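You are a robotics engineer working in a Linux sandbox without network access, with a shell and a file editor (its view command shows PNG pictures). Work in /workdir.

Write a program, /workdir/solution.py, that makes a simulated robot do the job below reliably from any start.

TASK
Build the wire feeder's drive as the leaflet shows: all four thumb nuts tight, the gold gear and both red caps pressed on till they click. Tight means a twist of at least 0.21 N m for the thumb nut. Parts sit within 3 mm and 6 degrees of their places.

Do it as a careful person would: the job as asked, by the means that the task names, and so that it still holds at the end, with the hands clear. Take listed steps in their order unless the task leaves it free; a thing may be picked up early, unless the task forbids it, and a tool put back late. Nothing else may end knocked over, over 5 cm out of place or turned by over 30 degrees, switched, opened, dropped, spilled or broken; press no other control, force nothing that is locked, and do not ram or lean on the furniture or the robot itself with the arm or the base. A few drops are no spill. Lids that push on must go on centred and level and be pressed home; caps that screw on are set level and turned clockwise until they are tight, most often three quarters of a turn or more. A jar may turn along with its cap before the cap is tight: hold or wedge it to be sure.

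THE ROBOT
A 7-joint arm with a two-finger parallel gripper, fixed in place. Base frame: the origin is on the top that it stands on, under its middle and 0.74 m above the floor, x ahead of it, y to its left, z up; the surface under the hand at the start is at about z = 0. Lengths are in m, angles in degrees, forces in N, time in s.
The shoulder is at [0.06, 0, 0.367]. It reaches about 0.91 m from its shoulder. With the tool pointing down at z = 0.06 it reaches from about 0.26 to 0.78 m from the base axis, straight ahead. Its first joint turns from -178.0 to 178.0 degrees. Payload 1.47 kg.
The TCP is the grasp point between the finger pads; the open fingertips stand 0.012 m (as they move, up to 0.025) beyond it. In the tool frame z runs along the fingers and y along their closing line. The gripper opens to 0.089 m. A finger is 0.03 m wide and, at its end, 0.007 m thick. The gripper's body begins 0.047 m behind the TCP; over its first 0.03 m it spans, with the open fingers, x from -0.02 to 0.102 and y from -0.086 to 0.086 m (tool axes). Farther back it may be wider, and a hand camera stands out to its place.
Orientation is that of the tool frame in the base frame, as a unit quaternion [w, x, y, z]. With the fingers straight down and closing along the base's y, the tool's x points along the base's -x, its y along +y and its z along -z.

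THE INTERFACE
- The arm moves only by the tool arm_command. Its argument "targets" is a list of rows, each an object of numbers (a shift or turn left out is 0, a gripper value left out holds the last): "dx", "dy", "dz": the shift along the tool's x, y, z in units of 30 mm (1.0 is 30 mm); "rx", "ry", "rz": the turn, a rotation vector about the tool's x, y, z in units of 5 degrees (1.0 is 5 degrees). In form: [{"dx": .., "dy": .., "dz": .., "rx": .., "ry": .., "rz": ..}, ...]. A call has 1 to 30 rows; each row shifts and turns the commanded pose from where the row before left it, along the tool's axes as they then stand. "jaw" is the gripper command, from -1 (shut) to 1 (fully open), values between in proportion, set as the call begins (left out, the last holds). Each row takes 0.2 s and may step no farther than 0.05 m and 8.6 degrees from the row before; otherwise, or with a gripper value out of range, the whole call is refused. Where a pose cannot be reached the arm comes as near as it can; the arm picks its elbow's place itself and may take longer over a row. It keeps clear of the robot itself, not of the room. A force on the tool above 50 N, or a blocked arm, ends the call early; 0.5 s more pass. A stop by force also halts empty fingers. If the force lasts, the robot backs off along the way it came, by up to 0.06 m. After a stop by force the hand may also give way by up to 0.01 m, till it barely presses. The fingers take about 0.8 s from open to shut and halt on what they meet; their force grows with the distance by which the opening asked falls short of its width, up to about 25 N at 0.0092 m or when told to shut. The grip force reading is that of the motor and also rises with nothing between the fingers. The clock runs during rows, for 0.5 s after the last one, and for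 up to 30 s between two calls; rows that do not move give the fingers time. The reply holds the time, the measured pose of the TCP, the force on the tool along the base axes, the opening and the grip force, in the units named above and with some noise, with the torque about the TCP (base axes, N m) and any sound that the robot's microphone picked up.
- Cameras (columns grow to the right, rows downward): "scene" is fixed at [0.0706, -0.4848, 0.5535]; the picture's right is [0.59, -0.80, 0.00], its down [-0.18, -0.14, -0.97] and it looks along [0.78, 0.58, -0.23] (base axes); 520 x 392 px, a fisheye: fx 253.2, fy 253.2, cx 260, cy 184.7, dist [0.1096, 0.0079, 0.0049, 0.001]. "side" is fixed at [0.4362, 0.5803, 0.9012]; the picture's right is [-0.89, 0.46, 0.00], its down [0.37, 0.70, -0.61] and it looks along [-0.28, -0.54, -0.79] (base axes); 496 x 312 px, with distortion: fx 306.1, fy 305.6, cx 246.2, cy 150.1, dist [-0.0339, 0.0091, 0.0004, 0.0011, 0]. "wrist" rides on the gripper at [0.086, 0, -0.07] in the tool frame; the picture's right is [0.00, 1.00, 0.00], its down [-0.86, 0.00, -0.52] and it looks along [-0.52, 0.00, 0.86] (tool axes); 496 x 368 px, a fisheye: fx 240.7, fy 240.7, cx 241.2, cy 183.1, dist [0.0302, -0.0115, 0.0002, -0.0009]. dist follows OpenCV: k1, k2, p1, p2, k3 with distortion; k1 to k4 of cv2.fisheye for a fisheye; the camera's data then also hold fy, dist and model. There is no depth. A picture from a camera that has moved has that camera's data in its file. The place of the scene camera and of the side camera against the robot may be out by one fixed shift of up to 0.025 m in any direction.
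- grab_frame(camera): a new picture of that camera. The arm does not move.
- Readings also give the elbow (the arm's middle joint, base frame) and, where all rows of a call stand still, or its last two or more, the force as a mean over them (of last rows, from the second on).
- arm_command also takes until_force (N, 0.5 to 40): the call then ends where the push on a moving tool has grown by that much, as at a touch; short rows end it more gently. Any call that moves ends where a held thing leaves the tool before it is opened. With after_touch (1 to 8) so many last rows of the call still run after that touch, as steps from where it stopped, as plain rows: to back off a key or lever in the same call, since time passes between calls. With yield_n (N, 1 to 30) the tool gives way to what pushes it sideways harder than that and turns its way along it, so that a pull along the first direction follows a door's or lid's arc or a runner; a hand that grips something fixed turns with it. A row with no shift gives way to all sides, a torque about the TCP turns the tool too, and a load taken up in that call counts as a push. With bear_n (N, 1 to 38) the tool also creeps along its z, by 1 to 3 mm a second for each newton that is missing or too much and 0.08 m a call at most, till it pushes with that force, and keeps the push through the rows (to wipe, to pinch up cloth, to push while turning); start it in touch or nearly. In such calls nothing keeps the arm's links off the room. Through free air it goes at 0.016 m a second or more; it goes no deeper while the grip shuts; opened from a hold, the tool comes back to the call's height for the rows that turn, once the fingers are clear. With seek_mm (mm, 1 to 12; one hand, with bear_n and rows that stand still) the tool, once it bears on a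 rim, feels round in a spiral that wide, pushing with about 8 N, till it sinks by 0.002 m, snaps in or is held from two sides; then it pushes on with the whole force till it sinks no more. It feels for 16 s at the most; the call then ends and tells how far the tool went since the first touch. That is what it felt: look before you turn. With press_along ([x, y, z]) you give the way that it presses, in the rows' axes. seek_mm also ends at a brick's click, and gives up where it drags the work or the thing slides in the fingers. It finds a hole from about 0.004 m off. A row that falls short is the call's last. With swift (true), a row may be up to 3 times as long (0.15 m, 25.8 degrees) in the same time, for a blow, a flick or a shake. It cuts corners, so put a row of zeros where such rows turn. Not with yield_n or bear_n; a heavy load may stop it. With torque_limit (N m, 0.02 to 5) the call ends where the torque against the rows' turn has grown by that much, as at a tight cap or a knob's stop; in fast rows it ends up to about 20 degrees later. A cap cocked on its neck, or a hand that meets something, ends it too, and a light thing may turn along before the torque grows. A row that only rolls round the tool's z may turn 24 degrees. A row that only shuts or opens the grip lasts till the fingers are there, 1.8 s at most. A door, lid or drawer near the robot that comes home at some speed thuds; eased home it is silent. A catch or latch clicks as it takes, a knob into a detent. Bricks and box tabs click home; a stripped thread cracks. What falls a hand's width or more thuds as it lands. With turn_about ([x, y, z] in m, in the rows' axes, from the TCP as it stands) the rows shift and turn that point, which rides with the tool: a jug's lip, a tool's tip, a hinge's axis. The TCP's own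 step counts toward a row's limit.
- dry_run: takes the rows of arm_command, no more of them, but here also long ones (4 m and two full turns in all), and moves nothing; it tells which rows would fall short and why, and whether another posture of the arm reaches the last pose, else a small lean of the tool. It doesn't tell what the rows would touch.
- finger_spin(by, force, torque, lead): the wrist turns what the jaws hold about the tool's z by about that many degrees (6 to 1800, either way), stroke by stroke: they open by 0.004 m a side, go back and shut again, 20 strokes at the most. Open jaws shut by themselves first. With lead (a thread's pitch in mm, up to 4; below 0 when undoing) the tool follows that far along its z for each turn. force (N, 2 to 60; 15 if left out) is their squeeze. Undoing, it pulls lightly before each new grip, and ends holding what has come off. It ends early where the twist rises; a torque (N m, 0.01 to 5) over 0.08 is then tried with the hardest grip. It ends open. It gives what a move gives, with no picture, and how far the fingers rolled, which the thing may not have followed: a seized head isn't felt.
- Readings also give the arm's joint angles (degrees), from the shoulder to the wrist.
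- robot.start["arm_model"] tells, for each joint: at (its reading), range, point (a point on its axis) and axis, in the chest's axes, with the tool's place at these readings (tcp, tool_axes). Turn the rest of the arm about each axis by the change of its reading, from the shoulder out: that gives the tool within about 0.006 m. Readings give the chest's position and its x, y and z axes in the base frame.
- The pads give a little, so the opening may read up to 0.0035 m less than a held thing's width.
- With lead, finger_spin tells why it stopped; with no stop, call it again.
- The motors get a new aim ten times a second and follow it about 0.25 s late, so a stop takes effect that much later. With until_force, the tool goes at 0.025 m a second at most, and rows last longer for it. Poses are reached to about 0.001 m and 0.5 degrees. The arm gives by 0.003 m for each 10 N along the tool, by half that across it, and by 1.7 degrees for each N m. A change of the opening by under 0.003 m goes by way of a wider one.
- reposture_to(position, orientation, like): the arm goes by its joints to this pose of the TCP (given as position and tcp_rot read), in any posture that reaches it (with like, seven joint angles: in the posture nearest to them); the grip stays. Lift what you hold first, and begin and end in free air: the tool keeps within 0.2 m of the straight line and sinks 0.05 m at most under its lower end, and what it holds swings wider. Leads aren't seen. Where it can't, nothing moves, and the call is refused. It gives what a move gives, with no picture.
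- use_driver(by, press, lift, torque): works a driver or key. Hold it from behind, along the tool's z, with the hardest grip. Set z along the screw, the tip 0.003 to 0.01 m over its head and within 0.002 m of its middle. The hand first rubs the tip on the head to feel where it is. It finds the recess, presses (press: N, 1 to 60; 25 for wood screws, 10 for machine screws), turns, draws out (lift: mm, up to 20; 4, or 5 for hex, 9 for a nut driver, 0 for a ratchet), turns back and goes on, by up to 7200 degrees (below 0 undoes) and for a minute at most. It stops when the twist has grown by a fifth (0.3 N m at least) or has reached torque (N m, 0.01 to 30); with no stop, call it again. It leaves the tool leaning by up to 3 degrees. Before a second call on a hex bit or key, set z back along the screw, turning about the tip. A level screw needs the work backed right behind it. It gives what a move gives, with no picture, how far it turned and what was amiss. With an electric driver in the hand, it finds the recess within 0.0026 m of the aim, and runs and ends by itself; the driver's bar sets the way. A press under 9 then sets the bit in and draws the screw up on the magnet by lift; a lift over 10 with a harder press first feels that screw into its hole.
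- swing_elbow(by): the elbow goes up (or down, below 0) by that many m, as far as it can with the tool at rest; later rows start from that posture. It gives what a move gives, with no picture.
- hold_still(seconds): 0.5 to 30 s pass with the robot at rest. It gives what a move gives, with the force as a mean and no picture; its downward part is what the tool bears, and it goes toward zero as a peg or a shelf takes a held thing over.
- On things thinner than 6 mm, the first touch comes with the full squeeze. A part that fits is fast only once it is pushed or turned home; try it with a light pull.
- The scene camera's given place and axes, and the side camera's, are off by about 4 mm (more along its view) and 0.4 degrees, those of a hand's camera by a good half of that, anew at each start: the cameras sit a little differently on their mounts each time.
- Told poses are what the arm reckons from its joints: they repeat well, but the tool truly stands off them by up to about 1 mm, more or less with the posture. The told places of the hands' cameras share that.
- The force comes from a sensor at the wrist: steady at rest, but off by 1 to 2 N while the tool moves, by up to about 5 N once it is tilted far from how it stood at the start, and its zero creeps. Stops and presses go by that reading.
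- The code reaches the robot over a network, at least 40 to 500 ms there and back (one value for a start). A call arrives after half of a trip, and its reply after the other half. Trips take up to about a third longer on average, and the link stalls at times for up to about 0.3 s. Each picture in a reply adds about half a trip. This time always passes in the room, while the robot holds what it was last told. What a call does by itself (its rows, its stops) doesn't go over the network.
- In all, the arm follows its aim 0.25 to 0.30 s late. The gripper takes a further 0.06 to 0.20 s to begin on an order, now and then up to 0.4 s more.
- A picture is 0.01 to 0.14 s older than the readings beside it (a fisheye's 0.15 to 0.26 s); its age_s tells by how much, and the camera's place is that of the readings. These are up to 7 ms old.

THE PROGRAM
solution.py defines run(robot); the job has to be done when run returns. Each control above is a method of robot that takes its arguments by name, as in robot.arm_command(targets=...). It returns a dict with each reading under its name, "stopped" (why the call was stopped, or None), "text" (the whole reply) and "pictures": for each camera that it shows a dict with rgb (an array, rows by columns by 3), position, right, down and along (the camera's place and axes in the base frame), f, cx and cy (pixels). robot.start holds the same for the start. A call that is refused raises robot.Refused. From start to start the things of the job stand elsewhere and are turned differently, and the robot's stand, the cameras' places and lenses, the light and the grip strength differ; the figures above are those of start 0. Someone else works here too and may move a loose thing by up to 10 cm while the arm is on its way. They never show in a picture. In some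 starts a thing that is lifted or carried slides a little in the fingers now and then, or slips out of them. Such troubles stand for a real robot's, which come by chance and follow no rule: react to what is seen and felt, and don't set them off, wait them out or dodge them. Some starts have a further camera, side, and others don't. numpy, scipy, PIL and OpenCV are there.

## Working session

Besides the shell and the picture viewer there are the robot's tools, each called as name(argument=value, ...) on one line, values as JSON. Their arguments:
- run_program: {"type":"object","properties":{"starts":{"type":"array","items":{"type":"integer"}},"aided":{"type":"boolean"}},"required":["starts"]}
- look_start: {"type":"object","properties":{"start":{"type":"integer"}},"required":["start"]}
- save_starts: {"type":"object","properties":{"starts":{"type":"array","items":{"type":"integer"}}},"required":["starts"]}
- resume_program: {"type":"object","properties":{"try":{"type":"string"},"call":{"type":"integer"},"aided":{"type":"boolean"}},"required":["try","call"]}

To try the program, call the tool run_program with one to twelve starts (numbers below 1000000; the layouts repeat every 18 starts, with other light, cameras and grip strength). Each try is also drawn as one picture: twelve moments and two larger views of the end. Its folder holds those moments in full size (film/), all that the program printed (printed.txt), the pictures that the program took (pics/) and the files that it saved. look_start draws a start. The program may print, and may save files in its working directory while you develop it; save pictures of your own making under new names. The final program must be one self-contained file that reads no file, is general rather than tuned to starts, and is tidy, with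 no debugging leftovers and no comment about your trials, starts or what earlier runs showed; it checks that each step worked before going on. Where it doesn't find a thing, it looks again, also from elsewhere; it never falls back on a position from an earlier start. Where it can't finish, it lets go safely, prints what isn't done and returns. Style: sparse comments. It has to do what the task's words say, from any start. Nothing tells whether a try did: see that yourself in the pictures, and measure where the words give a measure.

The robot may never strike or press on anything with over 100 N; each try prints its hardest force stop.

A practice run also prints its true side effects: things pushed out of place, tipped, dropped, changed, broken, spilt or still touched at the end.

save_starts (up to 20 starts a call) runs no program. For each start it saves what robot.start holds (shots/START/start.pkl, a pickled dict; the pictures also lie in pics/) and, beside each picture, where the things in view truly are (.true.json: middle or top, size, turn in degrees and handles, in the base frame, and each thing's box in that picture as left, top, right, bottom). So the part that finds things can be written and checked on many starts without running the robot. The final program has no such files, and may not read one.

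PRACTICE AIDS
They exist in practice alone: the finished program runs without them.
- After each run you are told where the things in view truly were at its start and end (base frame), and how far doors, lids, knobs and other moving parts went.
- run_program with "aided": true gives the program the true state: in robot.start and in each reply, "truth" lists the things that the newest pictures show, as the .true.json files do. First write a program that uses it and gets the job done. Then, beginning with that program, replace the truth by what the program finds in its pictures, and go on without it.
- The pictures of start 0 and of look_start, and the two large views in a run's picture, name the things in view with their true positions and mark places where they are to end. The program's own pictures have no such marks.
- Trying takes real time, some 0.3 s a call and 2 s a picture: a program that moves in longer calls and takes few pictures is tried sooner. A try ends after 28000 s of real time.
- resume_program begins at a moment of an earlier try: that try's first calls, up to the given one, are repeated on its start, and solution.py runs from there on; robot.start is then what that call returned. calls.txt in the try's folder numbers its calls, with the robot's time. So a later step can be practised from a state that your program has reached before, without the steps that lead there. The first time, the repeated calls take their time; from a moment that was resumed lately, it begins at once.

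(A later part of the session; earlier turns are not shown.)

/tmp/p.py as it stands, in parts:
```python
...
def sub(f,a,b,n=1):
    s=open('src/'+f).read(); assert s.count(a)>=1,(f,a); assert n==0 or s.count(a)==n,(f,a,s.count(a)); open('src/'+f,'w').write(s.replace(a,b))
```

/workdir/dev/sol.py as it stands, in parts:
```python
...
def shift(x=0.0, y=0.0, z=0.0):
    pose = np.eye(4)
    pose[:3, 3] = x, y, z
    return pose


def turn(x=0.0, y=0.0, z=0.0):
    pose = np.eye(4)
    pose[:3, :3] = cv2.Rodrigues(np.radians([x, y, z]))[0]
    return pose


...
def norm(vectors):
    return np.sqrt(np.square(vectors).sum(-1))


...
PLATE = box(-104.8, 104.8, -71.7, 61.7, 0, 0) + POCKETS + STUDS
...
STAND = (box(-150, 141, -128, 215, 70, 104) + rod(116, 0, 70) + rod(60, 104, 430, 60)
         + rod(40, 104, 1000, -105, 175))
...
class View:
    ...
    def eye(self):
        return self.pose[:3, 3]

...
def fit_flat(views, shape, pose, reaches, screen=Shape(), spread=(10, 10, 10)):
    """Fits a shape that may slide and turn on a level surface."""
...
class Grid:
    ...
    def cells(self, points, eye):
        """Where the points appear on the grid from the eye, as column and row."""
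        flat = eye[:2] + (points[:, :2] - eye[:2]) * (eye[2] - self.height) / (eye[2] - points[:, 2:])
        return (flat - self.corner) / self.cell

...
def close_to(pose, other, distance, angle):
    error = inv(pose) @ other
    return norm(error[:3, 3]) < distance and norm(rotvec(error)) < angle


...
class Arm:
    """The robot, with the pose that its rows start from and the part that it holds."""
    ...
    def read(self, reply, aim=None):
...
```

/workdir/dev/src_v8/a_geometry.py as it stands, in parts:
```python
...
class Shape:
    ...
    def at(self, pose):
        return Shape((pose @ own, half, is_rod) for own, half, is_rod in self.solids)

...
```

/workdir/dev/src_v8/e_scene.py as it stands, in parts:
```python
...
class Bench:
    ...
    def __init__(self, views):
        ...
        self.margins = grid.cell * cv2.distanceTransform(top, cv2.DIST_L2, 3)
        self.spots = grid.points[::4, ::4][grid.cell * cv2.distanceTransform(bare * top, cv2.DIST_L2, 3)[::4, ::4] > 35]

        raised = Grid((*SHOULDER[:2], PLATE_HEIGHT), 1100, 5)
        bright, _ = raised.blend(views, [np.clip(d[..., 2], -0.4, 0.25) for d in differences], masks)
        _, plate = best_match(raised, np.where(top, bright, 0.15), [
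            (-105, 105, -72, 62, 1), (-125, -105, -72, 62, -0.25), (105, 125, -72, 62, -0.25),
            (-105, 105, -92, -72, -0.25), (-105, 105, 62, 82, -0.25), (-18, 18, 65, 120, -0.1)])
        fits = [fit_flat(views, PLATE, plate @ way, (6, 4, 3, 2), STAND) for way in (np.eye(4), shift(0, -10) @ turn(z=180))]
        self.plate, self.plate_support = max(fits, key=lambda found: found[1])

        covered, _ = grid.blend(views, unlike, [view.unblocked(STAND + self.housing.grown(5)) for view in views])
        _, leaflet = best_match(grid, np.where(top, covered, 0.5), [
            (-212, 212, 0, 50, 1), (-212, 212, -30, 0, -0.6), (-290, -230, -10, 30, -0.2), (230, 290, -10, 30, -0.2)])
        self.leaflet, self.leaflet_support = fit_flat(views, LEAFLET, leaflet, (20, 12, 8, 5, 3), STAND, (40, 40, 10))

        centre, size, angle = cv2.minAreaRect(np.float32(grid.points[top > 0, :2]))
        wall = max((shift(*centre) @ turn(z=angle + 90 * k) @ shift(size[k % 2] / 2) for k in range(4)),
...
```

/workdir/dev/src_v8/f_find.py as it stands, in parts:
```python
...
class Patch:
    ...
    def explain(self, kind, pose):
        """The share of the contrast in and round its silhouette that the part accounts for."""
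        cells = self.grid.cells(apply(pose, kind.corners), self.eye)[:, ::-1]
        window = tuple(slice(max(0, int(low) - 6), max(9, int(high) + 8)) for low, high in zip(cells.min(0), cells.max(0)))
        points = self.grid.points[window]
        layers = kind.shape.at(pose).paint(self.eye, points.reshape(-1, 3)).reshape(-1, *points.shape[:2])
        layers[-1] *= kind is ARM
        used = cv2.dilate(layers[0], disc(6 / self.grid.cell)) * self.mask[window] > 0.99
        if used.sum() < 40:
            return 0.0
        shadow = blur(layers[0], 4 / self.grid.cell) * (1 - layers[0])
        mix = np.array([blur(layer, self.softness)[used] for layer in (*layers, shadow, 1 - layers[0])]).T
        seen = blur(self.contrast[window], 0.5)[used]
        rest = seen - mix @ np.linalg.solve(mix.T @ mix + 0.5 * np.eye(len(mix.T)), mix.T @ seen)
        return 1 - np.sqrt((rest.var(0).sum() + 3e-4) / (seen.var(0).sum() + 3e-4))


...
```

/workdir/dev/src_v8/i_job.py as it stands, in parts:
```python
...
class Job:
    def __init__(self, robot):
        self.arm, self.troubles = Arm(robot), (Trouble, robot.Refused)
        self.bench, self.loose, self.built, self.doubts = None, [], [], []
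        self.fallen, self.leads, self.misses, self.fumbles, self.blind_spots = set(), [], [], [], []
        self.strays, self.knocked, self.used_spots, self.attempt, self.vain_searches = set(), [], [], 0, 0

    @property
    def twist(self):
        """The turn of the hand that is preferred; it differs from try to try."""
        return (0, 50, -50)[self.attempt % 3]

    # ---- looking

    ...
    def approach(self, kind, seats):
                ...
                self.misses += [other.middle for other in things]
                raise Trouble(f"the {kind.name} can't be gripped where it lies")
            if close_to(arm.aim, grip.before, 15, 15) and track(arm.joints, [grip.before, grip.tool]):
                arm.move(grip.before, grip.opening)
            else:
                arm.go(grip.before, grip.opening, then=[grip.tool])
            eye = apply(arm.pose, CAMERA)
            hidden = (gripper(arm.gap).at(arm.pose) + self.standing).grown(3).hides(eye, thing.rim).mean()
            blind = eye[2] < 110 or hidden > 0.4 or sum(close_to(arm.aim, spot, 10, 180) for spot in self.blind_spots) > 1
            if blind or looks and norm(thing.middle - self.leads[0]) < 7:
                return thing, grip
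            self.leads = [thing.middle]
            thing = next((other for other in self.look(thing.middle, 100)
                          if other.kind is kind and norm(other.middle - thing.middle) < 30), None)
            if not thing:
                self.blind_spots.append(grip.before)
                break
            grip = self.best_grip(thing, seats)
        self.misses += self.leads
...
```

```bash
cd /workdir && cat > /tmp/e1.py <<'EOF'
exec(open('/tmp/p.py').read())
sub('i_job.py', '''        self.arm, self.troubles = Arm(robot), (Trouble, robot.Refused)
        self.bench, self.loose, self.built, self.doubts = None, [], [], []
        self.fallen, self.leads, self.misses, self.fumbles, self.blind_spots = set(), [], [], [], []
        self.strays, self.knocked, self.used_spots, self.attempt, self.vain_searches = set(), [], [], 0, 0
''', '''        self.arm, self.troubles = Arm(robot), (Trouble, robot.Refused)
        self.bench, self.loose, self.built, self.knocked = None, [], [], []
        self.doubts = []        # kinds that were left on the plate without proof that they are home
        self.fallen = set()     # kinds that may lie toppled
        self.strays = set()     # kinds that may have fallen on the plate
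        self.leads = []         # points that are worth a look
        self.misses = []        # points at which a part couldn't be got
        self.fumbles = []       # poses of the tool at which a grip failed
        self.blind_spots, self.used_spots = [], []
        self.attempt = self.vain_searches = 0
''')
sub('i_job.py', '''            blind = eye[2] < 110 or hidden > 0.4 or sum(close_to(arm.aim, spot, 10, 180) for spot in self.blind_spots) > 1
            if blind or looks and norm(thing.middle - self.leads[0]) < 7:
''', '''            blind = sum(close_to(arm.aim, spot, 10, 180) for spot in self.blind_spots) > 1
            if blind or eye[2] < 110 or hidden > 0.4 or looks and norm(thing.middle - self.leads[0]) < 7:
''')
sub('e_scene.py', '''        fits = [fit_flat(views, PLATE, plate @ way, (6, 4, 3, 2), STAND) for way in (np.eye(4), shift(0, -10) @ turn(z=180))]
''', '''        fits = [fit_flat(views, PLATE, pose, (6, 4, 3, 2), STAND)
                for pose in (plate, plate @ shift(0, -10) @ turn(z=180))]
''')
sub('f_find.py', '''        window = tuple(slice(max(0, int(low) - 6), max(9, int(high) + 8)) for low, high in zip(cells.min(0), cells.max(0)))
''', '''        window = tuple(slice(max(0, int(span.min()) - 6), max(9, int(span.max()) + 8)) for span in cells.T)
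''')
EOF
python3 /tmp/e1.py && ./build.sh && awk 'length>120{print FILENAME": "FNR}' src/*.py
cat > /tmp/unused.py <<'EOF'
import ast,re,collections
src=open('/workdir/dev/sol.py').read()
t=ast.parse(src)
loads=collections.Counter(); stores={}
for n in ast.walk(t):
    if isinstance(n,ast.Name):
        if isinstance(n.ctx,ast.Load): loads[n.id]+=1
        else: stores[n.id]=n.lineno
    elif isinstance(n,ast.Attribute):
        if isinstance(n.ctx,ast.Load): loads[n.attr]+=1
        else: stores[n.attr]=n.lineno
    elif isinstance(n,(ast.FunctionDef,ast.ClassDef)): stores[n.name]=n.lineno
    elif isinstance(n,ast.alias): stores[n.asname or n.name]=0
print([k for k in stores if not loads[k]])
for f in ast.walk(t):
    if isinstance(f,ast.FunctionDef):
        l={n.id for n in ast.walk(f) if isinstance(n,ast.Name) and isinstance(n.ctx,ast.Load)}
        s={n.id for n in ast.walk(f) if isinstance(n,ast.Name) and not isinstance(n.ctx,ast.Load)}|{a.arg for a in f.args.args}
        u=s-l-{'_','self'}
        if u: print(f.name,u)
EOF
python3 /tmp/unused.py; grep -n "leaflet_support\|\.leaflet" dev/trace.py src/*.py | cut -c1-160; cat dev/trace.py | wc -l; ls dev | tr '\n' ' '
```

```text
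['run', '__init__', '__add__', '__lt__', '_', 'leaflet_support']
src/e_scene.py:73:        self.leaflet, self.leaflet_support = fit_flat(views, LEAFLET, leaflet, (20, 12, 8, 5, 3), STAND, (40, 40, 10))
src/e_scene.py:77:                   key=lambda rim: rim[:3, 0] @ self.leaflet[:3, 1])
src/e_scene.py:78:        self.tall = (LEAFLET + LEAFLET_PROP).at(self.leaflet) + box(10, 300, -999, 999, 0, 999).at(wall)
72
a1.py a2.py a3.py a4.py a5.py a6.py a7.py after.py at.py b1.py bench.pkl c10.py c11.py c4.py c5.py c6.py c7.py c8.py c9.py cal5.pkl caps.pkl e1.py e2.py e3.py e4.py e5.py e6.py e7.py fallen.pkl fit.py g1.py g2.py head.pkl held.pkl hist.py juggle.py k1.py kin.py m1.py m2.py map.py mk.py mkbench.py mkreg.py mkstray.py mock.py n.sh n1.py n2.py n3.py n4.py n5.py n6.py n7.py n8.py n9.py nutturns.py o.sh onplate.py pm.py r1.py r2.py r3.py r4.py r5.py reg.pkl reg.py rf.py rg.py rooms.py s1.py s2.py s3.py s4.py s5.py s6.py s7.py s8.py sol.py src_v1 src_v2 src_v3 src_v4 src_v5 src_v6 src_v7 src_v8 st.py st2.py st_new.py stray.pkl stray42.pkl stress.py sw.py t1.py t2.py t3.py t4.py t5.py t6.py t7.py t8.py t9.py tilts.py tl.py trace.py v1.py v2.py v3.py v4.py wander.py x_arm.py x_base.py 
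```

```bash
cd /workdir && cat > /tmp/e2.py <<'EOF'
exec(open('/tmp/p.py').read())
sub('e_scene.py', "        self.leaflet, self.leaflet_support = fit_flat(", "        leaflet, _ = fit_flat(")
sub('e_scene.py', "@ self.leaflet[:3, 1])", "@ leaflet[:3, 1])")
sub('e_scene.py', ".at(self.leaflet)", ".at(leaflet)")
EOF
python3 /tmp/e2.py && ./build.sh && grep -n leaflet dev/trace.py; cat dev/trace.py | cut -c1-220; ls /tmp/*leaf* /workdir/*.png /workdir/dev/*.png 2>/dev/null; ls /workdir
```

```text
# ======== dev tracing (not part of the final program)
import pickle, time, traceback
_F = None
_VIEWS = []
_T = [0.0]
np.set_printoptions(suppress=True, precision=1, linewidth=220)
def say(*a):
    print('%6.1f' % _T[0], *a, file=_F, flush=True)
def _fmt(t):
    return '%s %s yaw %.0f lean %.0f sc %.2f+%.2f' % (t.kind.name, t.middle.round(1), heading(t.pose), lean(t.pose), t.score, t.lead)
class Proxy:
    def __init__(s, r):
        s._r = r; s.start = r.start; s.Refused = r.Refused; s.n = 0
    def __getattr__(s, name):
        def call(**kw):
            s.n += 1
            try:
                o = getattr(s._r, name)(**kw)
            except s._r.Refused as e:
                say('REFUSED', name, e, {k: v for k, v in kw.items() if k != 'targets'}); raise
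            if name == 'grab_frame':
                s.truth = o.get('truth'); say('#%d pic %d' % (s.n, len(_VIEWS))); s.pic = o['pictures']['wrist']; return o
            _T[0] = o['time_s']
            if name == 'hold_still': return o
            a = {k: (round(v, 2) if isinstance(v, float) else v) for k, v in kw.items() if k not in ('targets', 'position', 'orientation', 'like')}
            rows = kw.get('targets', [])
            say('#%d' % s.n, name[:3], len(rows), 'rz%.0f' % (5 * sum(r['rz'] for r in rows)), a or '', (1000 * np.array(o['position'])), 'F', o['force'], 'Tz', o['wrist_torque'][2], 'gap %.1f/%s' % (1000 * o['finger_gap
                np.array(o['joint angles']).round().astype(int).tolist(), (o['stopped'] or '')[11:60], o.get('heard') or '', 'SHORT' if 'out of reach' in o['text'] else '')
            return o
        return call
def _wrap(owner, name, after):
    f = getattr(owner, name) if not isinstance(owner, dict) else owner[name]
    def g(*a, **k):
        t = time.process_time(); r = f(*a, **k); after(r, a, time.process_time() - t); return r
    owner.__setitem__(name, g) if isinstance(owner, dict) else setattr(owner, name, g)
_run = run
def run(robot):
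    global _F
    _F = open('out.txt', 'w'); robot = Proxy(robot); job = Job(robot); t0 = time.time()
    _wrap(Arm, 'look', lambda r, a, t: _VIEWS.append(dict(pic=robot.pic, tool=r.tool, gap=a[0].gap, truth=robot.truth, call=robot.n, built=len(job.built), things=[(b.kind.name, b.pose) for b in job.built], load=a[0].load
    _wrap(globals(), 'find_parts', lambda r, a, t: say('found %.1fs' % t, *['\n         ' + _fmt(x) for x in r]))
    _wrap(globals(), 'find_load', lambda r, a, t: say('load', np.round(r, 1)))
    _wrap(Job, 'calibrate', lambda r, a, t: say('plate', a[1].plate[:3, 3], round(heading(a[1].plate), 2), 'mount', a[0].arm.mount[:3, 3], rotvec(a[0].arm.mount).round(2).tolist()))
    _wrap(Job, 'best_grip', lambda r, a, t: say('grip %.1fs' % t, _fmt(a[1]), r and (unpolar(r.tool).round().tolist(), round(float(r.cost), 1), 'slanted' if r.seat is None else '')))
    _wrap(Job, 'seats', lambda r, a, t: say('===== step', len(job.built), a[1].kind.name, '%.1fs' % t, [(unpolar(g.tool)[:4].round().tolist(), round(float(g.cost), 1)) for g in r]))
    _wrap(Job, 'line_up', lambda r, a, t: say('goal', r[:3, 3], 'plate shift', (r @ job.arm.load.pose - a[1])[:3, 3].round(2).tolist()))
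    _wrap(Job, 'lower', lambda r, a, t: say('touch at %.1f' % r))
    _wrap(Job, 'insert', lambda r, a, t: say('seated', (job.arm.pose - a[1])[:3, 3]))
    _wrap(Job, 'snap', lambda r, a, t: say('seated', (job.arm.pose - a[1])[:3, 3]))
    _wrap(Assembly, 'stray', lambda r, a, t: say('stray %.1fs' % t, len(a[0].views), len(_VIEWS), _fmt(r) if r else a[1].name + ' [none]'))
    _wrap(Assembly, 'shows', lambda r, a, t: r or say('KNOCKED', a[1].kind.name))
    _wrap(Trouble, '__init__', lambda r, a, t: say('TROUBLE', a[1]))
    try:
        DEV(job) if 'DEV' in globals() else job.build()
        if job.built and robot.start.get('truth') is not None:
            m = job.bench.plate[:3, 3]; job.arm.go(polar(azimuth(m), max(radius(m), NEAR), 190), OPEN); job.arm.look()
            T = robot.truth or [dict(centre=[0, 0, 0], name="", yaw=0)]; E = [0]
            for b in job.built:
                t = min(T, key=lambda t: norm(1000 * np.array(t['centre']) - b.middle) + 99 * (t['name'] != b.kind.name.replace('red', 'roll')))
                e = norm(1000 * np.array(t['centre']) - b.middle)
                y = wrap((t['yaw'] + 180 * (b.kind is OUTLET) - heading(b.pose)) * 360 / b.kind.period) * b.kind.period / 360 if b.kind.period else 0
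                if b.kind is NUT and e > 20: continue
                E.append(e)
                if e > 2.5 or abs(y) > 4 or t.get('tilt', 0) % (180 if b.kind in (GROOVED_ROLL, PRESSURE_ROLL) else 360) > 3: print('OFF', b.kind.name, (1000 * np.array(t['centre']) - b.middle), round(y), t.get('tilt'))
            print('max err %.1f' % max(E))
    except Exception:
        say(traceback.format_exc()); print(traceback.format_exc()[-600:])
    finally:
        pickle.dump(dict(views=_VIEWS, mount=job.arm.mount, plate=job.bench and job.bench.plate), open('log.pkl', 'wb'))
        print('sim %.0f s, real %.0f s, %d calls' % (_T[0], time.time() - t0, robot.n))
__pycache__
build.sh
dev
mont.py
pics
runs
shots
solution.py
src
start0
```

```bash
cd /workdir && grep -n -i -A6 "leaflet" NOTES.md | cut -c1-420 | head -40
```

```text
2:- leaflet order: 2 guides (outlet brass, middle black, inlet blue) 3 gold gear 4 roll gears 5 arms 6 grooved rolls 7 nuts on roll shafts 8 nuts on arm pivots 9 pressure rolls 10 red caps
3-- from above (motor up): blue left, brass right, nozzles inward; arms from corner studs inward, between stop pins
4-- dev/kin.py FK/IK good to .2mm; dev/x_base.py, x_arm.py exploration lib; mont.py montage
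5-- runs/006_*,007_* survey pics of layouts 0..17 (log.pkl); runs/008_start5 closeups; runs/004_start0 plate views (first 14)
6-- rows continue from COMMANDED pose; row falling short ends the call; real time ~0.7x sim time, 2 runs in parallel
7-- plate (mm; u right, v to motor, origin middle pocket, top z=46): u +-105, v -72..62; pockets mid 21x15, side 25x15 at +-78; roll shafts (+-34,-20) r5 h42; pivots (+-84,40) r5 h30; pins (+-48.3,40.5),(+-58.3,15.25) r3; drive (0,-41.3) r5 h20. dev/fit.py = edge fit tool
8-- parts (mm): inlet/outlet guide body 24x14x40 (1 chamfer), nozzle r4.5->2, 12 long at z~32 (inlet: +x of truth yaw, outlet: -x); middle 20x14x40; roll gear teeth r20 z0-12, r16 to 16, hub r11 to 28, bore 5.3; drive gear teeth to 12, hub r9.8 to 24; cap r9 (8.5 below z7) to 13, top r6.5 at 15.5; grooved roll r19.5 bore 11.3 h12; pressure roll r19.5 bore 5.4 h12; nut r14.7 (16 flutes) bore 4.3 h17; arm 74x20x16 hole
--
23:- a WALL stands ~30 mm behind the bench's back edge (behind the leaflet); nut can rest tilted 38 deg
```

run_program(starts=[198,199,200,201,202,203,204,205,206,207,208,209], aided=true)

```text
start 198: the program ran to its end; ended at 1101 s after 494 calls; force stops 0; side effects: none; picture: runs/047_start198/film.png
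truly, at the start (base frame, m): inlet guide middle [0.357, -0.084, 0.02], turned -138.0 degrees; middle guide middle [0.067, 0.405, 0.02], turned -7.0 degrees; outlet guide middle [0.272, -0.227, 0.02], turned -57.0 degrees; roll gear middle [0.316, 0.267, 0.014], turned 176.0 degrees; grooved roll middle [0.326, 0.182, 0.006], turned 101.0 degrees; pressure arm middle [0.397, 0.245, 0.019], turned -121.0 degrees; pressure roll middle [0.386, 0.099, 0.006], turned 180.0 degrees; roll gear middle [0.298, -0.155, 0.014], turned 121.0 degrees; grooved roll middle [0.116, -0.352, 0.006], turned 38.0 degrees; pressure arm middle [0.173, 0.183, 0.019], turned -142.0 degrees; pressure roll middle [0.28, -0.326, 0.006], turned 127.0 degrees; drive gear middle [0.23, 0.327, 0.012], turned 43.0 degrees; roll cap middle [0.246, 0.405, 0.008], turned -13.0 degrees; thumb nut middle [0.334, 0.353, 0.009], turned 176.0 degrees; thumb nut middle [0.056, 0.298, 0.009], turned 131.0 degrees; roll cap middle [0.172, -0.365, 0.008], turned -9.0 degrees
truly, at the end (base frame, m): inlet guide middle [0.258, 0.087, 0.058], turned -89.0 degrees; middle guide middle [0.258, 0.015, 0.058], turned -90.0 degrees; outlet guide middle [0.258, -0.057, 0.058], turned -90.0 degrees; roll gear middle [0.238, -0.019, 0.06], turned 115.0 degrees; grooved roll middle [0.238, 0.049, 0.068], turned 97.0 degrees; pressure arm middle [0.289, 0.075, 0.065], turned -111.0 degrees; pressure roll middle [0.279, 0.049, 0.068], turned -139.0 degrees; roll gear middle [0.238, 0.049, 0.06], turned 171.0 degrees; grooved roll middle [0.238, -0.019, 0.068], turned 107.0 degrees; pressure arm middle [0.288, -0.045, 0.065], turned 112.0 degrees; pressure roll middle [0.278, -0.019, 0.068], turned -133.0 degrees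; drive gear middle [0.217, 0.015, 0.058], turned -7.0 degrees; roll cap middle [0.278, -0.019, 0.082], turned -93.0 degrees; thumb nut middle [0.238, -0.019, 0.083], turned -149.0 degrees; thumb nut middle [0.298, 0.099, 0.07], turned 154.0 degrees; roll cap middle [0.279, 0.049, 0.082], turned 143.0 degrees
Trying again: the red cap slipped out of the fingers.
The drive is built.
max err 1.5
sim 1101 s, real 903 s, 494 calls

start 199: the program ran to its end; ended at 1077 s after 459 calls; force stops 0; side effects: none; picture: runs/047_start199/film.png
truly, at the start (base frame, m): inlet guide middle [0.675, 0.201, 0.02], turned 166.0 degrees; middle guide middle [0.315, 0.106, 0.02], turned -71.0 degrees; outlet guide middle [0.259, -0.256, 0.02], turned -153.0 degrees; roll gear middle [0.451, -0.009, 0.014], turned -15.0 degrees; grooved roll middle [0.53, 0.055, 0.006], turned 174.0 degrees; pressure arm middle [0.419, 0.322, 0.019], turned 172.0 degrees; pressure roll middle [0.489, 0.186, 0.006], turned 121.0 degrees; roll gear middle [0.248, -0.418, 0.014], turned 46.0 degrees; grooved roll middle [0.07, -0.323, 0.006], turned 143.0 degrees; pressure arm middle [0.245, 0.112, 0.019], turned 22.0 degrees; pressure roll middle [0.146, -0.279, 0.006], turned -11.0 degrees; drive gear middle [0.416, 0.061, 0.012], turned 121.0 degrees; roll cap middle [0.24, 0.212, 0.008], turned 47.0 degrees; thumb nut middle [0.591, 0.002, 0.009], turned -166.0 degrees; thumb nut middle [0.6, 0.163, 0.009], turned 17.0 degrees; roll cap middle [0.265, -0.317, 0.008], turned 47.0 degrees
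truly, at the end (base frame, m): inlet guide middle [0.35, -0.015, 0.058], turned -135.0 degrees; middle guide middle [0.299, -0.065, 0.058], turned -135.0 degrees; outlet guide middle [0.248, -0.116, 0.058], turned -135.0 degrees; roll gear middle [0.309, -0.028, 0.06], turned -20.0 degrees; grooved roll middle [0.309, -0.029, 0.068], turned 128.0 degrees; pressure arm middle [0.278, -0.13, 0.065], turned 67.0 degrees; pressure roll middle [0.289, -0.104, 0.068], turned 96.0 degrees; roll gear middle [0.261, -0.076, 0.06], turned 90.0 degrees; grooved roll middle [0.261, -0.076, 0.068], turned -102.0 degrees; pressure arm middle [0.363, -0.045, 0.065], turned -156.0 degrees; pressure roll middle [0.338, -0.056, 0.068], turned 54.0 degrees; drive gear middle [0.27, -0.037, 0.058], turned 107.0 degrees; roll cap middle [0.289, -0.104, 0.082], turned -28.0 degrees; thumb nut middle [0.309, -0.028, 0.083], turned -114.0 degrees; thumb nut middle [0.387, -0.035, 0.07], turned 134.0 degrees; roll cap middle [0.337, -0.056, 0.082], turned 92.0 degrees
The drive is built.
max err 2.0
sim 1076 s, real 899 s, 459 calls

start 200: the program ran to its end; ended at 1111 s after 440 calls; force stops 0; side effects: none; picture: runs/047_start200/film.png
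truly, at the start (base frame, m): inlet guide middle [0.622, 0.155, 0.02], turned -63.0 degrees; middle guide middle [0.515, 0.135, 0.02], turned -131.0 degrees; outlet guide middle [0.313, -0.311, 0.02], turned 11.0 degrees; roll gear middle [0.531, 0.217, 0.014], turned 86.0 degrees; grooved roll middle [0.67, 0.354, 0.006], turned -25.0 degrees; pressure arm middle [0.356, -0.142, 0.019], turned 70.0 degrees; pressure roll middle [0.278, 0.163, 0.006], turned -50.0 degrees; roll gear middle [0.291, -0.39, 0.014], turned 14.0 degrees; grooved roll middle [0.425, -0.163, 0.006], turned -130.0 degrees; pressure arm middle [0.218, -0.122, 0.019], turned -161.0 degrees; pressure roll middle [-0.044, -0.22, 0.006], turned 86.0 degrees; drive gear middle [0.642, 0.254, 0.012], turned -77.0 degrees; roll cap middle [0.555, 0.07, 0.008], turned 163.0 degrees; thumb nut middle [0.515, 0.041, 0.009], turned -24.0 degrees; thumb nut middle [0.327, 0.222, 0.009], turned 62.0 degrees; roll cap middle [0.083, -0.226, 0.008], turned 36.0 degrees
truly, at the end (base frame, m): inlet guide middle [0.421, 0.056, 0.058], turned -135.0 degrees; middle guide middle [0.37, 0.005, 0.058], turned -135.0 degrees; outlet guide middle [0.319, -0.046, 0.058], turned -135.0 degrees; roll gear middle [0.38, 0.043, 0.06], turned 111.0 degrees; grooved roll middle [0.331, -0.005, 0.068], turned -121.0 degrees; pressure arm middle [0.434, 0.026, 0.065], turned -157.0 degrees; pressure roll middle [0.408, 0.015, 0.068], turned -94.0 degrees; roll gear middle [0.331, -0.005, 0.06], turned 68.0 degrees; grooved roll middle [0.38, 0.043, 0.068], turned -105.0 degrees; pressure arm middle [0.349, -0.059, 0.065], turned 67.0 degrees; pressure roll middle [0.359, -0.033, 0.068], turned 119.0 degrees;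 drive gear middle [0.341, 0.034, 0.058], turned -90.0 degrees; roll cap middle [0.408, 0.015, 0.082], turned -162.0 degrees; thumb nut middle [0.38, 0.043, 0.083], turned 39.0 degrees; thumb nut middle [0.332, -0.005, 0.083], turned 115.0 degrees; roll cap middle [0.359, -0.033, 0.082], turned 71.0 degrees
Trying again: the drive gear isn't where it was.
The drive is built.
max err 1.7
sim 1111 s, real 905 s, 440 calls

start 201: the program ran to its end; ended at 1059 s after 468 calls; force stops 0; side effects: none; picture: runs/047_start201/film.png
truly, at the start (base frame, m): inlet guide middle [0.349, 0.18, 0.02], turned 171.0 degrees; middle guide middle [0.394, 0.078, 0.02], turned 140.0 degrees; outlet guide middle [0.45, -0.01, 0.02], turned -50.0 degrees; roll gear middle [0.315, 0.232, 0.014], turned 22.0 degrees; grooved roll middle [0.374, 0.348, 0.006], turned 123.0 degrees; pressure arm middle [0.469, 0.162, 0.019], turned 139.0 degrees; pressure roll middle [0.465, 0.411, 0.006], turned 170.0 degrees; roll gear middle [0.209, -0.296, 0.014], turned 151.0 degrees; grooved roll middle [0.076, -0.3, 0.006], turned 144.0 degrees; pressure arm middle [-0.005, -0.203, 0.019], turned 34.0 degrees; pressure roll middle [0.169, -0.196, 0.006], turned 48.0 degrees; drive gear middle [0.506, 0.067, 0.012], turned -4.0 degrees; roll cap middle [0.431, -0.046, 0.008], turned 140.0 degrees; thumb nut middle [0.487, 0.332, 0.009], turned 28.0 degrees; thumb nut middle [0.545, 0.233, 0.009], turned 99.0 degrees; roll cap middle [0.353, -0.085, 0.008], turned -73.0 degrees
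truly, at the end (base frame, m): inlet guide middle [0.315, 0.091, 0.058], turned -135.0 degrees; middle guide middle [0.263, 0.04, 0.058], turned -135.0 degrees; outlet guide middle [0.213, -0.011, 0.058], turned -135.0 degrees; roll gear middle [0.274, 0.078, 0.06], turned 8.0 degrees; grooved roll middle [0.274, 0.078, 0.068], turned 138.0 degrees; pressure arm middle [0.328, 0.061, 0.065], turned -157.0 degrees; pressure roll middle [0.253, 0.002, 0.068], turned 75.0 degrees; roll gear middle [0.226, 0.031, 0.06], turned -124.0 degrees; grooved roll middle [0.226, 0.031, 0.068], turned 178.0 degrees; pressure arm middle [0.243, -0.024, 0.065], turned 67.0 degrees; pressure roll middle [0.302, 0.05, 0.068], turned 23.0 degrees; drive gear middle [0.234, 0.07, 0.058], turned 11.0 degrees; roll cap middle [0.254, 0.002, 0.082], turned 155.0 degrees; thumb nut middle [0.233, -0.047, 0.07], turned 82.0 degrees; thumb nut middle [0.351, 0.071, 0.07], turned 129.0 degrees; roll cap middle [0.302, 0.05, 0.082], turned -118.0 degrees
The drive is built.
max err 1.7
sim 1059 s, real 884 s, 468 calls

start 202: the program ran to its end; ended at 1194 s after 544 calls; force stops 0; side effects: none; picture: runs/047_start202/film.png
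truly, at the start (base frame, m): inlet guide middle [0.212, 0.253, 0.02], turned -104.0 degrees; middle guide middle [0.258, 0.582, 0.02], turned 152.0 degrees; outlet guide middle [0.284, -0.141, 0.02], turned -102.0 degrees; roll gear middle [0.367, 0.182, 0.014], turned 109.0 degrees; grooved roll middle [0.155, 0.465, 0.006], turned -9.0 degrees; pressure arm middle [0.135, 0.317, 0.019], turned -115.0 degrees; pressure roll middle [0.394, 0.253, 0.006], turned -100.0 degrees; roll gear middle [0.429, -0.01, 0.014], turned -133.0 degrees; grooved roll middle [0.166, -0.202, 0.006], turned -135.0 degrees; pressure arm middle [0.401, -0.101, 0.019], turned -157.0 degrees; pressure roll middle [0.408, -0.321, 0.006], turned 119.0 degrees; drive gear middle [0.083, 0.503, 0.012], turned -123.0 degrees; roll cap middle [0.34, 0.397, 0.008], turned -12.0 degrees; thumb nut middle [0.312, 0.454, 0.009], turned -132.0 degrees; thumb nut middle [0.403, 0.345, 0.009], turned -23.0 degrees; roll cap middle [0.088, -0.276, 0.008], turned 5.0 degrees
truly, at the end (base frame, m): inlet guide middle [0.258, 0.187, 0.058], turned -90.0 degrees; middle guide middle [0.258, 0.115, 0.058], turned 90.0 degrees; outlet guide middle [0.258, 0.043, 0.058], turned -90.0 degrees; roll gear middle [0.238, 0.149, 0.06], turned 120.0 degrees; grooved roll middle [0.238, 0.082, 0.068], turned -63.0 degrees; pressure arm middle [0.288, 0.175, 0.065], turned -112.0 degrees; pressure roll middle [0.278, 0.149, 0.068], turned -105.0 degrees; roll gear middle [0.238, 0.081, 0.06], turned -113.0 degrees; grooved roll middle [0.238, 0.149, 0.068], turned -140.0 degrees; pressure arm middle [0.288, 0.055, 0.065], turned 112.0 degrees; pressure roll middle [0.278, 0.081, 0.068], turned -164.0 degrees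; drive gear middle [0.217, 0.115, 0.058], turned 147.0 degrees; roll cap middle [0.278, 0.149, 0.082], turned -72.0 degrees; thumb nut middle [0.298, 0.031, 0.07], turned 175.0 degrees; thumb nut middle [0.238, 0.081, 0.083], turned 94.0 degrees; roll cap middle [0.278, 0.081, 0.082], turned 105.0 degrees
Trying again: the middle guide slid in the fingers.
Trying again: the grooved roll slid in the fingers.
Trying again: the thumb nut slid in the fingers.
The drive is built.
max err 0.9
sim 1193 s, real 939 s, 544 calls

start 203: the program ran to its end; ended at 1129 s after 423 calls; force stops 0; side effects: none; picture: runs/047_start203/film.png
truly, at the start (base frame, m): inlet guide middle [-0.013, 0.65, 0.02], turned 115.0 degrees; middle guide middle [0.363, 0.505, 0.02], turned -160.0 degrees; outlet guide middle [0.364, 0.31, 0.02], turned 59.0 degrees; roll gear middle [0.093, 0.458, 0.014], turned 91.0 degrees; grooved roll middle [0.205, 0.668, 0.006], turned 66.0 degrees; pressure arm middle [0.403, 0.674, 0.019], turned -1.0 degrees; pressure roll middle [0.201, 0.741, 0.006], turned -97.0 degrees; roll gear middle [0.203, 0.094, 0.014], turned 46.0 degrees; grooved roll middle [0.243, -0.029, 0.006], turned 57.0 degrees; pressure arm middle [0.237, 0.252, 0.019], turned -122.0 degrees; pressure roll middle [0.34, 0.189, 0.006], turned -84.0 degrees; drive gear middle [0.422, 0.322, 0.012], turned 48.0 degrees; roll cap middle [0.177, 0.562, 0.008], turned -8.0 degrees; thumb nut middle [0.368, 0.559, 0.009], turned -85.0 degrees; thumb nut middle [0.315, 0.755, 0.009], turned 32.0 degrees; roll cap middle [0.475, 0.137, 0.008], turned -113.0 degrees
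truly, at the end (base frame, m): inlet guide middle [0.258, 0.487, 0.058], turned -90.0 degrees; middle guide middle [0.258, 0.415, 0.058], turned -90.0 degrees; outlet guide middle [0.258, 0.343, 0.058], turned -90.0 degrees; roll gear middle [0.238, 0.449, 0.06], turned 71.0 degrees; grooved roll middle [0.237, 0.449, 0.068], turned 136.0 degrees; pressure arm middle [0.288, 0.355, 0.065], turned 111.0 degrees; pressure roll middle [0.279, 0.381, 0.068], turned -55.0 degrees; roll gear middle [0.238, 0.381, 0.06], turned 97.0 degrees; grooved roll middle [0.238, 0.381, 0.068], turned 56.0 degrees; pressure arm middle [0.288, 0.475, 0.065], turned -112.0 degrees; pressure roll middle [0.278, 0.449, 0.068], turned -74.0 degrees; drive gear middle [0.217, 0.415, 0.058], turned 78.0 degrees; roll cap middle [0.278, 0.449, 0.082], turned -17.0 degrees; thumb nut middle [0.238, 0.449, 0.083], turned 67.0 degrees; thumb nut middle [0.298, 0.499, 0.07], turned 125.0 degrees; roll cap middle [0.279, 0.381, 0.082], turned -39.0 degrees
The drive is built.
max err 1.4
sim 1128 s, real 879 s, 423 calls

start 204: the program ran to its end; ended at 1102 s after 478 calls; force stops 0; side effects: none; picture: runs/047_start204/film.png
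truly, at the start (base frame, m): inlet guide middle [0.564, 0.089, 0.02], turned -48.0 degrees; middle guide middle [0.695, 0.291, 0.02], turned 140.0 degrees; outlet guide middle [0.149, -0.255, 0.02], turned 19.0 degrees; roll gear middle [0.508, 0.282, 0.014], turned -165.0 degrees; grooved roll middle [0.661, 0.349, 0.006], turned 107.0 degrees; pressure arm middle [0.732, 0.415, 0.019], turned -25.0 degrees; pressure roll middle [0.674, 0.143, 0.006], turned -21.0 degrees; roll gear middle [0.443, -0.017, 0.014], turned 2.0 degrees; grooved roll middle [0.553, 0.026, 0.006], turned 9.0 degrees; pressure arm middle [0.208, -0.074, 0.019], turned 16.0 degrees; pressure roll middle [0.347, -0.219, 0.006], turned -18.0 degrees; drive gear middle [0.575, 0.521, 0.012], turned -125.0 degrees; roll cap middle [0.358, 0.304, 0.008], turned 104.0 degrees; thumb nut middle [0.543, 0.232, 0.009], turned 146.0 degrees; thumb nut middle [0.614, 0.213, 0.009], turned -132.0 degrees; roll cap middle [0.224, -0.164, 0.008], turned -140.0 degrees
truly, at the end (base frame, m): inlet guide middle [0.456, 0.162, 0.058], turned -135.0 degrees; middle guide middle [0.405, 0.111, 0.058], turned 45.0 degrees; outlet guide middle [0.354, 0.06, 0.058], turned -135.0 degrees; roll gear middle [0.367, 0.101, 0.06], turned -180.0 degrees; grooved roll middle [0.367, 0.101, 0.068], turned 12.0 degrees; pressure arm middle [0.469, 0.132, 0.065], turned -156.0 degrees; pressure roll middle [0.444, 0.12, 0.068], turned -76.0 degrees; roll gear middle [0.415, 0.149, 0.06], turned 28.0 degrees; grooved roll middle [0.415, 0.15, 0.068], turned 114.0 degrees; pressure arm middle [0.384, 0.047, 0.065], turned 67.0 degrees; pressure roll middle [0.395, 0.073, 0.068], turned -25.0 degrees; drive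 gear middle [0.376, 0.14, 0.058], turned -152.0 degrees; roll cap middle [0.444, 0.121, 0.082], turned 78.0 degrees; thumb nut middle [0.415, 0.149, 0.083], turned -63.0 degrees; thumb nut middle [0.493, 0.142, 0.07], turned 17.0 degrees; roll cap middle [0.395, 0.073, 0.082], turned -26.0 degrees
Trying again: the pressure arm isn't where it was.
The drive is built.
max err 1.8
sim 1102 s, real 867 s, 478 calls

start 205: the program ran to its end; ended at 1305 s after 520 calls; force stops 0; side effects: none; picture: runs/047_start205/film.png
truly, at the start (base frame, m): inlet guide middle [0.325, 0.399, 0.02], turned -41.0 degrees; middle guide middle [0.449, 0.284, 0.02], turned 10.0 degrees; outlet guide middle [0.297, -0.176, 0.02], turned -82.0 degrees; roll gear middle [0.179, 0.258, 0.014], turned 82.0 degrees; grooved roll middle [0.303, 0.519, 0.006], turned -92.0 degrees; pressure arm middle [0.416, 0.048, 0.019], turned -6.0 degrees; pressure roll middle [0.299, 0.329, 0.006], turned 153.0 degrees; roll gear middle [0.518, -0.28, 0.014], turned -74.0 degrees; grooved roll middle [0.38, -0.34, 0.006], turned -94.0 degrees; pressure arm middle [0.397, 0.13, 0.019], turned 116.0 degrees; pressure roll middle [0.314, -0.05, 0.006], turned 71.0 degrees; drive gear middle [0.31, 0.26, 0.012], turned -90.0 degrees; roll cap middle [0.071, 0.405, 0.008], turned 41.0 degrees; thumb nut middle [0.231, 0.475, 0.009], turned 177.0 degrees; thumb nut middle [0.161, 0.359, 0.009], turned 143.0 degrees; roll cap middle [0.365, -0.288, 0.008], turned -27.0 degrees
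truly, at the end (base frame, m): inlet guide middle [0.258, 0.187, 0.058], turned -90.0 degrees; middle guide middle [0.258, 0.115, 0.058], turned -90.0 degrees; outlet guide middle [0.258, 0.043, 0.058], turned -91.0 degrees; roll gear middle [0.238, 0.149, 0.06], turned 129.0 degrees; grooved roll middle [0.238, 0.149, 0.068], turned 178.0 degrees; pressure arm middle [0.288, 0.175, 0.065], turned -112.0 degrees; pressure roll middle [0.279, 0.081, 0.068], turned 142.0 degrees; roll gear middle [0.238, 0.081, 0.06], turned -64.0 degrees; grooved roll middle [0.238, 0.082, 0.068], turned 18.0 degrees; pressure arm middle [0.289, 0.056, 0.065], turned 111.0 degrees; pressure roll middle [0.277, 0.149, 0.068], turned 134.0 degrees; drive gear middle [0.217, 0.115, 0.058], turned -100.0 degrees; roll cap middle [0.278, 0.149, 0.082], turned -20.0 degrees; thumb nut middle [0.298, 0.031, 0.07], turned 161.0 degrees; thumb nut middle [0.238, 0.149, 0.083], turned 171.0 degrees; roll cap middle [0.279, 0.082, 0.082], turned 33.0 degrees
Trying again: the pressure arm slipped out of the fingers.
The drive is built.
max err 2.0
sim 1304 s, real 1030 s, 520 calls

start 206: the program did not end by itself; ended at 986 s after 393 calls; force stops 0; side effects: none; picture: runs/047_start206/film.png
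truly, at the start (base frame, m): inlet guide middle [0.487, -0.083, 0.02], turned -38.0 degrees; middle guide middle [0.404, -0.083, 0.02], turned -25.0 degrees; outlet guide middle [0.01, -0.427, 0.02], turned -143.0 degrees; roll gear middle [0.514, 0.179, 0.014], turned 134.0 degrees; grooved roll middle [0.416, 0.235, 0.006], turned 15.0 degrees; pressure arm middle [0.398, 0.019, 0.019], turned 82.0 degrees; pressure roll middle [0.386, 0.123, 0.006], turned 33.0 degrees; roll gear middle [0.155, -0.254, 0.014], turned -163.0 degrees; grooved roll middle [0.158, -0.49, 0.006], turned -171.0 degrees; pressure arm middle [0.16, -0.173, 0.019], turned -51.0 degrees; pressure roll middle [0.289, -0.222, 0.006], turned 10.0 degrees; drive gear middle [0.418, -0.16, 0.012], turned 165.0 degrees; roll cap middle [0.195, 0.164, 0.008], turned 97.0 degrees; thumb nut middle [0.474, 0.115, 0.009], turned -85.0 degrees; thumb nut middle [0.533, 0.08, 0.009], turned -2.0 degrees; roll cap middle [0.272, -0.339, 0.008], turned 160.0 degrees
truly, at the end (base frame, m): inlet guide middle [0.315, -0.05, 0.058], turned -134.0 degrees; middle guide middle [0.264, -0.102, 0.058], turned 45.0 degrees; outlet guide middle [0.213, -0.152, 0.058], turned -135.0 degrees; roll gear middle [0.226, -0.111, 0.06], turned 111.0 degrees; grooved roll middle [0.273, -0.063, 0.068], turned -60.0 degrees; pressure arm middle [0.328, -0.08, 0.065], turned -157.0 degrees; pressure roll middle [0.302, -0.091, 0.068], turned -72.0 degrees; roll gear middle [0.273, -0.063, 0.06], turned -109.0 degrees; grooved roll middle [0.226, -0.111, 0.068], turned -106.0 degrees; pressure arm middle [0.243, -0.165, 0.065], turned 66.0 degrees; pressure roll middle [0.289, -0.222, 0.006], turned 10.0 degrees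; drive gear middle [0.234, -0.072, 0.058], turned 159.0 degrees; roll cap middle [0.195, 0.164, 0.008], turned 97.0 degrees; thumb nut middle [0.226, -0.111, 0.083], turned -2.0 degrees; thumb nut middle [0.233, -0.189, 0.07], turned 141.0 degrees; roll cap middle [0.272, -0.339, 0.008], turned 160.0 degrees

start 207: the program ran to its end; ended at 1707 s after 705 calls; force stops 0; side effects: none; picture: runs/047_start207/film.png
truly, at the start (base frame, m): inlet guide middle [0.37, 0.004, 0.02], turned -50.0 degrees; middle guide middle [0.334, -0.029, 0.02], turned -117.0 degrees; outlet guide middle [0.104, -0.587, 0.02], turned 145.0 degrees; roll gear middle [0.442, -0.079, 0.014], turned -68.0 degrees; grooved roll middle [0.563, 0.18, 0.006], turned 41.0 degrees; pressure arm middle [0.262, 0.144, 0.019], turned -16.0 degrees; pressure roll middle [0.376, -0.236, 0.006], turned -145.0 degrees; roll gear middle [0.016, -0.429, 0.014], turned -50.0 degrees; grooved roll middle [0.079, -0.284, 0.006], turned 50.0 degrees; pressure arm middle [0.103, -0.371, 0.019], turned 43.0 degrees; pressure roll middle [0.322, -0.285, 0.006], turned -146.0 degrees; drive gear middle [0.503, 0.085, 0.012], turned 124.0 degrees; roll cap middle [0.358, -0.168, 0.008], turned 97.0 degrees; thumb nut middle [0.558, 0.059, 0.009], turned -46.0 degrees; thumb nut middle [0.387, 0.066, 0.009], turned -73.0 degrees; roll cap middle [-0.128, -0.492, 0.008], turned -122.0 degrees
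truly, at the end (base frame, m): inlet guide middle [0.279, -0.086, 0.058], turned -135.0 degrees; middle guide middle [0.228, -0.136, 0.058], turned -135.0 degrees; outlet guide middle [0.177, -0.187, 0.058], turned -135.0 degrees; roll gear middle [0.238, -0.098, 0.06], turned -83.0 degrees; grooved roll middle [0.191, -0.147, 0.068], turned 0.0 degrees; pressure arm middle [0.207, -0.201, 0.065], turned 67.0 degrees; pressure roll middle [0.218, -0.175, 0.068], turned -60.0 degrees; roll gear middle [0.19, -0.147, 0.06], turned 6.0 degrees; grooved roll middle [0.238, -0.098, 0.068], turned 27.0 degrees; pressure arm middle [0.293, -0.116, 0.065], turned -157.0 degrees; pressure roll middle [0.267, -0.127, 0.068], turned 168.0 degrees; drive gear middle [0.199, -0.107, 0.058], turned 79.0 degrees; roll cap middle [0.267, -0.126, 0.082], turned 92.0 degrees; thumb nut middle [0.316, -0.105, 0.07], turned -14.0 degrees; thumb nut middle [0.19, -0.146, 0.083], turned -57.0 degrees; roll cap middle [0.218, -0.175, 0.082], turned -97.0 degrees
Trying again: the inlet guide slipped out of the fingers.
Trying again: no inlet guide was found.
Trying again: no inlet guide was found.
Trying again: the inlet guide isn't where it was.
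Trying again: the inlet guide isn't where it was.
Trying again: the thumb nut slipped out of the fingers.
Trying again: the pressure roll isn't where it was.
The drive is built.
max err 1.8
sim 1706 s, real 1196 s, 705 calls

start 208: the program ran to its end; ended at 1213 s after 472 calls; force stops 0; side effects: none; picture: runs/047_start208/film.png
truly, at the start (base frame, m): inlet guide middle [0.588, 0.108, 0.02], turned -12.0 degrees; middle guide middle [0.525, 0.112, 0.02], turned 103.0 degrees; outlet guide middle [0.014, -0.208, 0.02], turned 38.0 degrees; roll gear middle [0.504, 0.049, 0.014], turned -3.0 degrees; grooved roll middle [0.602, 0.196, 0.006], turned 66.0 degrees; pressure arm middle [0.473, -0.066, 0.019], turned 154.0 degrees; pressure roll middle [0.173, 0.093, 0.006], turned 125.0 degrees; roll gear middle [0.29, -0.292, 0.014], turned -87.0 degrees; grooved roll middle [0.063, -0.448, 0.006], turned 107.0 degrees; pressure arm middle [0.128, -0.152, 0.019], turned -135.0 degrees; pressure roll middle [0.355, -0.193, 0.006], turned 166.0 degrees; drive gear middle [0.508, 0.244, 0.012], turned 44.0 degrees; roll cap middle [0.453, 0.3, 0.008], turned 24.0 degrees; thumb nut middle [0.414, 0.093, 0.009], turned 145.0 degrees; thumb nut middle [0.393, 0.141, 0.009], turned -59.0 degrees; roll cap middle [0.188, -0.386, 0.008], turned 167.0 degrees
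truly, at the end (base frame, m): inlet guide middle [0.35, -0.015, 0.058], turned -135.0 degrees; middle guide middle [0.3, -0.066, 0.058], turned 45.0 degrees; outlet guide middle [0.248, -0.116, 0.058], turned -135.0 degrees; roll gear middle [0.261, -0.076, 0.06], turned -39.0 degrees; grooved roll middle [0.31, -0.027, 0.068], turned -29.0 degrees; pressure arm middle [0.363, -0.045, 0.065], turned -157.0 degrees; pressure roll middle [0.289, -0.105, 0.068], turned 168.0 degrees; roll gear middle [0.309, -0.027, 0.06], turned -41.0 degrees; grooved roll middle [0.261, -0.076, 0.068], turned -138.0 degrees; pressure arm middle [0.278, -0.13, 0.065], turned 66.0 degrees; pressure roll middle [0.337, -0.056, 0.068], turned 71.0 degrees; drive gear middle [0.27, -0.037, 0.058], turned 50.0 degrees; roll cap middle [0.289, -0.105, 0.082], turned 8.0 degrees; thumb nut middle [0.309, -0.028, 0.083], turned -135.0 degrees; thumb nut middle [0.387, -0.035, 0.07], turned 130.0 degrees; roll cap middle [0.337, -0.056, 0.082], turned -138.0 degrees
Trying again: the pressure arm isn't where it was.
The drive is built.
max err 1.9
sim 1212 s, real 926 s, 472 calls

start 209: the program ran to its end; ended at 1020 s after 432 calls; force stops 0; side effects: none; picture: runs/047_start209/film.png
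truly, at the start (base frame, m): inlet guide middle [0.221, 0.405, 0.02], turned 94.0 degrees; middle guide middle [0.221, 0.452, 0.02], turned 91.0 degrees; outlet guide middle [0.424, 0.241, 0.02], turned 44.0 degrees; roll gear middle [0.262, 0.535, 0.014], turned -3.0 degrees; grooved roll middle [0.137, 0.554, 0.006], turned 162.0 degrees; pressure arm middle [0.126, 0.26, 0.019], turned -76.0 degrees; pressure roll middle [0.481, 0.456, 0.006], turned -124.0 degrees; roll gear middle [0.449, -0.229, 0.014], turned -107.0 degrees; grooved roll middle [0.195, -0.115, 0.006], turned 43.0 degrees; pressure arm middle [0.33, 0.003, 0.019], turned 59.0 degrees; pressure roll middle [0.421, 0.006, 0.006], turned -87.0 degrees; drive gear middle [0.35, 0.356, 0.012], turned -134.0 degrees; roll cap middle [0.157, 0.396, 0.008], turned 79.0 degrees; thumb nut middle [0.029, 0.362, 0.009], turned 149.0 degrees; thumb nut middle [0.352, 0.282, 0.009], turned 171.0 degrees; roll cap middle [0.379, -0.148, 0.008], turned 111.0 degrees
truly, at the end (base frame, m): inlet guide middle [0.258, 0.287, 0.058], turned -89.0 degrees; middle guide middle [0.258, 0.215, 0.058], turned 90.0 degrees; outlet guide middle [0.258, 0.143, 0.058], turned -90.0 degrees; roll gear middle [0.238, 0.249, 0.06], turned 15.0 degrees; grooved roll middle [0.237, 0.249, 0.068], turned -177.0 degrees; pressure arm middle [0.288, 0.275, 0.065], turned -111.0 degrees; pressure roll middle [0.278, 0.181, 0.068], turned -155.0 degrees; roll gear middle [0.238, 0.181, 0.06], turned -27.0 degrees; grooved roll middle [0.239, 0.181, 0.068], turned 34.0 degrees; pressure arm middle [0.288, 0.155, 0.065], turned 112.0 degrees; pressure roll middle [0.278, 0.249, 0.068], turned -37.0 degrees; drive gear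 middle [0.217, 0.215, 0.058], turned -134.0 degrees; roll cap middle [0.278, 0.249, 0.082], turned 51.0 degrees; thumb nut middle [0.238, 0.181, 0.083], turned 157.0 degrees; thumb nut middle [0.238, 0.249, 0.083], turned 36.0 degrees; roll cap middle [0.278, 0.181, 0.082], turned -179.0 degrees
Trying again: the pressure arm isn't where it was.
The drive is built.
max err 1.7
sim 1020 s, real 858 s, 432 calls
```

```bash
cd /workdir; ls -la runs/047_start206 | head -20; tail -5 runs/047_start206/calls.txt | cut -c1-300; echo; cat runs/047_start206/printed.txt | tail; tail -12 runs/047_start206/out.txt | cut -c1-220
```

```text
total 1624
drwxr-xr-x   4 agent agent    4096 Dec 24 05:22 .
drwxr-xr-x 214 agent agent   12288 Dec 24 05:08 ..
-rw-r--r--   1 agent agent    9014 Jan  1  1970 calls.txt
drwxr-xr-x   2 agent agent    4096 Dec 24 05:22 film
-rw-r--r--   1 agent agent 1462221 Jan  1  1970 film.png
-rw-r--r--   1 agent agent   57711 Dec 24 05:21 out.txt
drwxr-xr-x   2 agent agent    4096 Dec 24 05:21 pics
-rw-r--r--   1 agent agent       0 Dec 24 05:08 printed.txt
-rw-r--r--   1 agent agent   94510 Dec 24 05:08 solution.py
380 981.4 s reposture_to
381 983.2 s reposture_to
382 984.9 s arm_command
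383 986.1 s hold_still
384 986.3 s grab_frame

 971.9 #384 arm 5 rz-0 {'until_force': 5} [305.7 -95.   88.6] F [-0.6, 1.0, 0.9] Tz -0.01 gap 39.3/25.8 [45, 68, -81, 152, -93, -66, 120] row 5: the force on the tool changed by as much a  
 971.9 touch at -0.2
 971.9 seated [ 0.3  0.4 -0.2]
 973.6 #385 arm 1 rz0 {'jaw': 0.01} [305.6 -95.9  88.2] F [-0.1, -0.2, 0.3] Tz -0.01 gap 44.7/0.1 [44, 68, -81, 152, -93, -66, 120]   
 976.0 #386 arm 8 rz0  [305.4 -95.7 139.4] F [-0.3, -0.1, 0.1] Tz 0.01 gap 44.7/0.1 [49, 67, -92, 151, -103, -71, 124]   
 976.0 ===== step 15 pressure roll 0.1s [([-36.0, 243.0, 88.0, -9.0], -9.5), ([-36.0, 243.0, 88.0, 171.0], -8.7)]
 977.9 #387 arm 5 rz-0 {'jaw': 1.0} [ 313.8 -213.3  254.9] F [-0.3, -0.1, 0.1] Tz 0.0 gap 88.4/0.0 [26, 58, -100, 128, -122, -78, 124]   
 979.7 #388 rep 0 rz0  [ 425.2 -320.9  206.2] F [0.3, -0.5, 0.3] Tz -0.01 gap 88.4/0.1 [2, 24, -64, 137, -82, -36, 97]   
 981.4 #389 rep 0 rz0  [ 378.7 -328.   205.8] F [0.0, -0.4, 0.3] Tz -0.02 gap 88.4/0.0 [-17, 0, -34, 150, -41, 2, 72]   
 983.2 #390 rep 0 rz0  [ 276.4 -180.6  204.7] F [0.1, 0.1, 0.3] Tz 0.02 gap 88.4/0.2 [-40, -26, 0, 164, 0, 42, 46]   
 984.9 #391 arm 5 rz29  [ 296.1 -228.6  190.1] F [-0.3, -0.2, 0.5] Tz 0.0 gap 88.4/0.1 [-46, -13, 2, 156, 1, 37, 69]   
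 986.1 #393 pic 44
```

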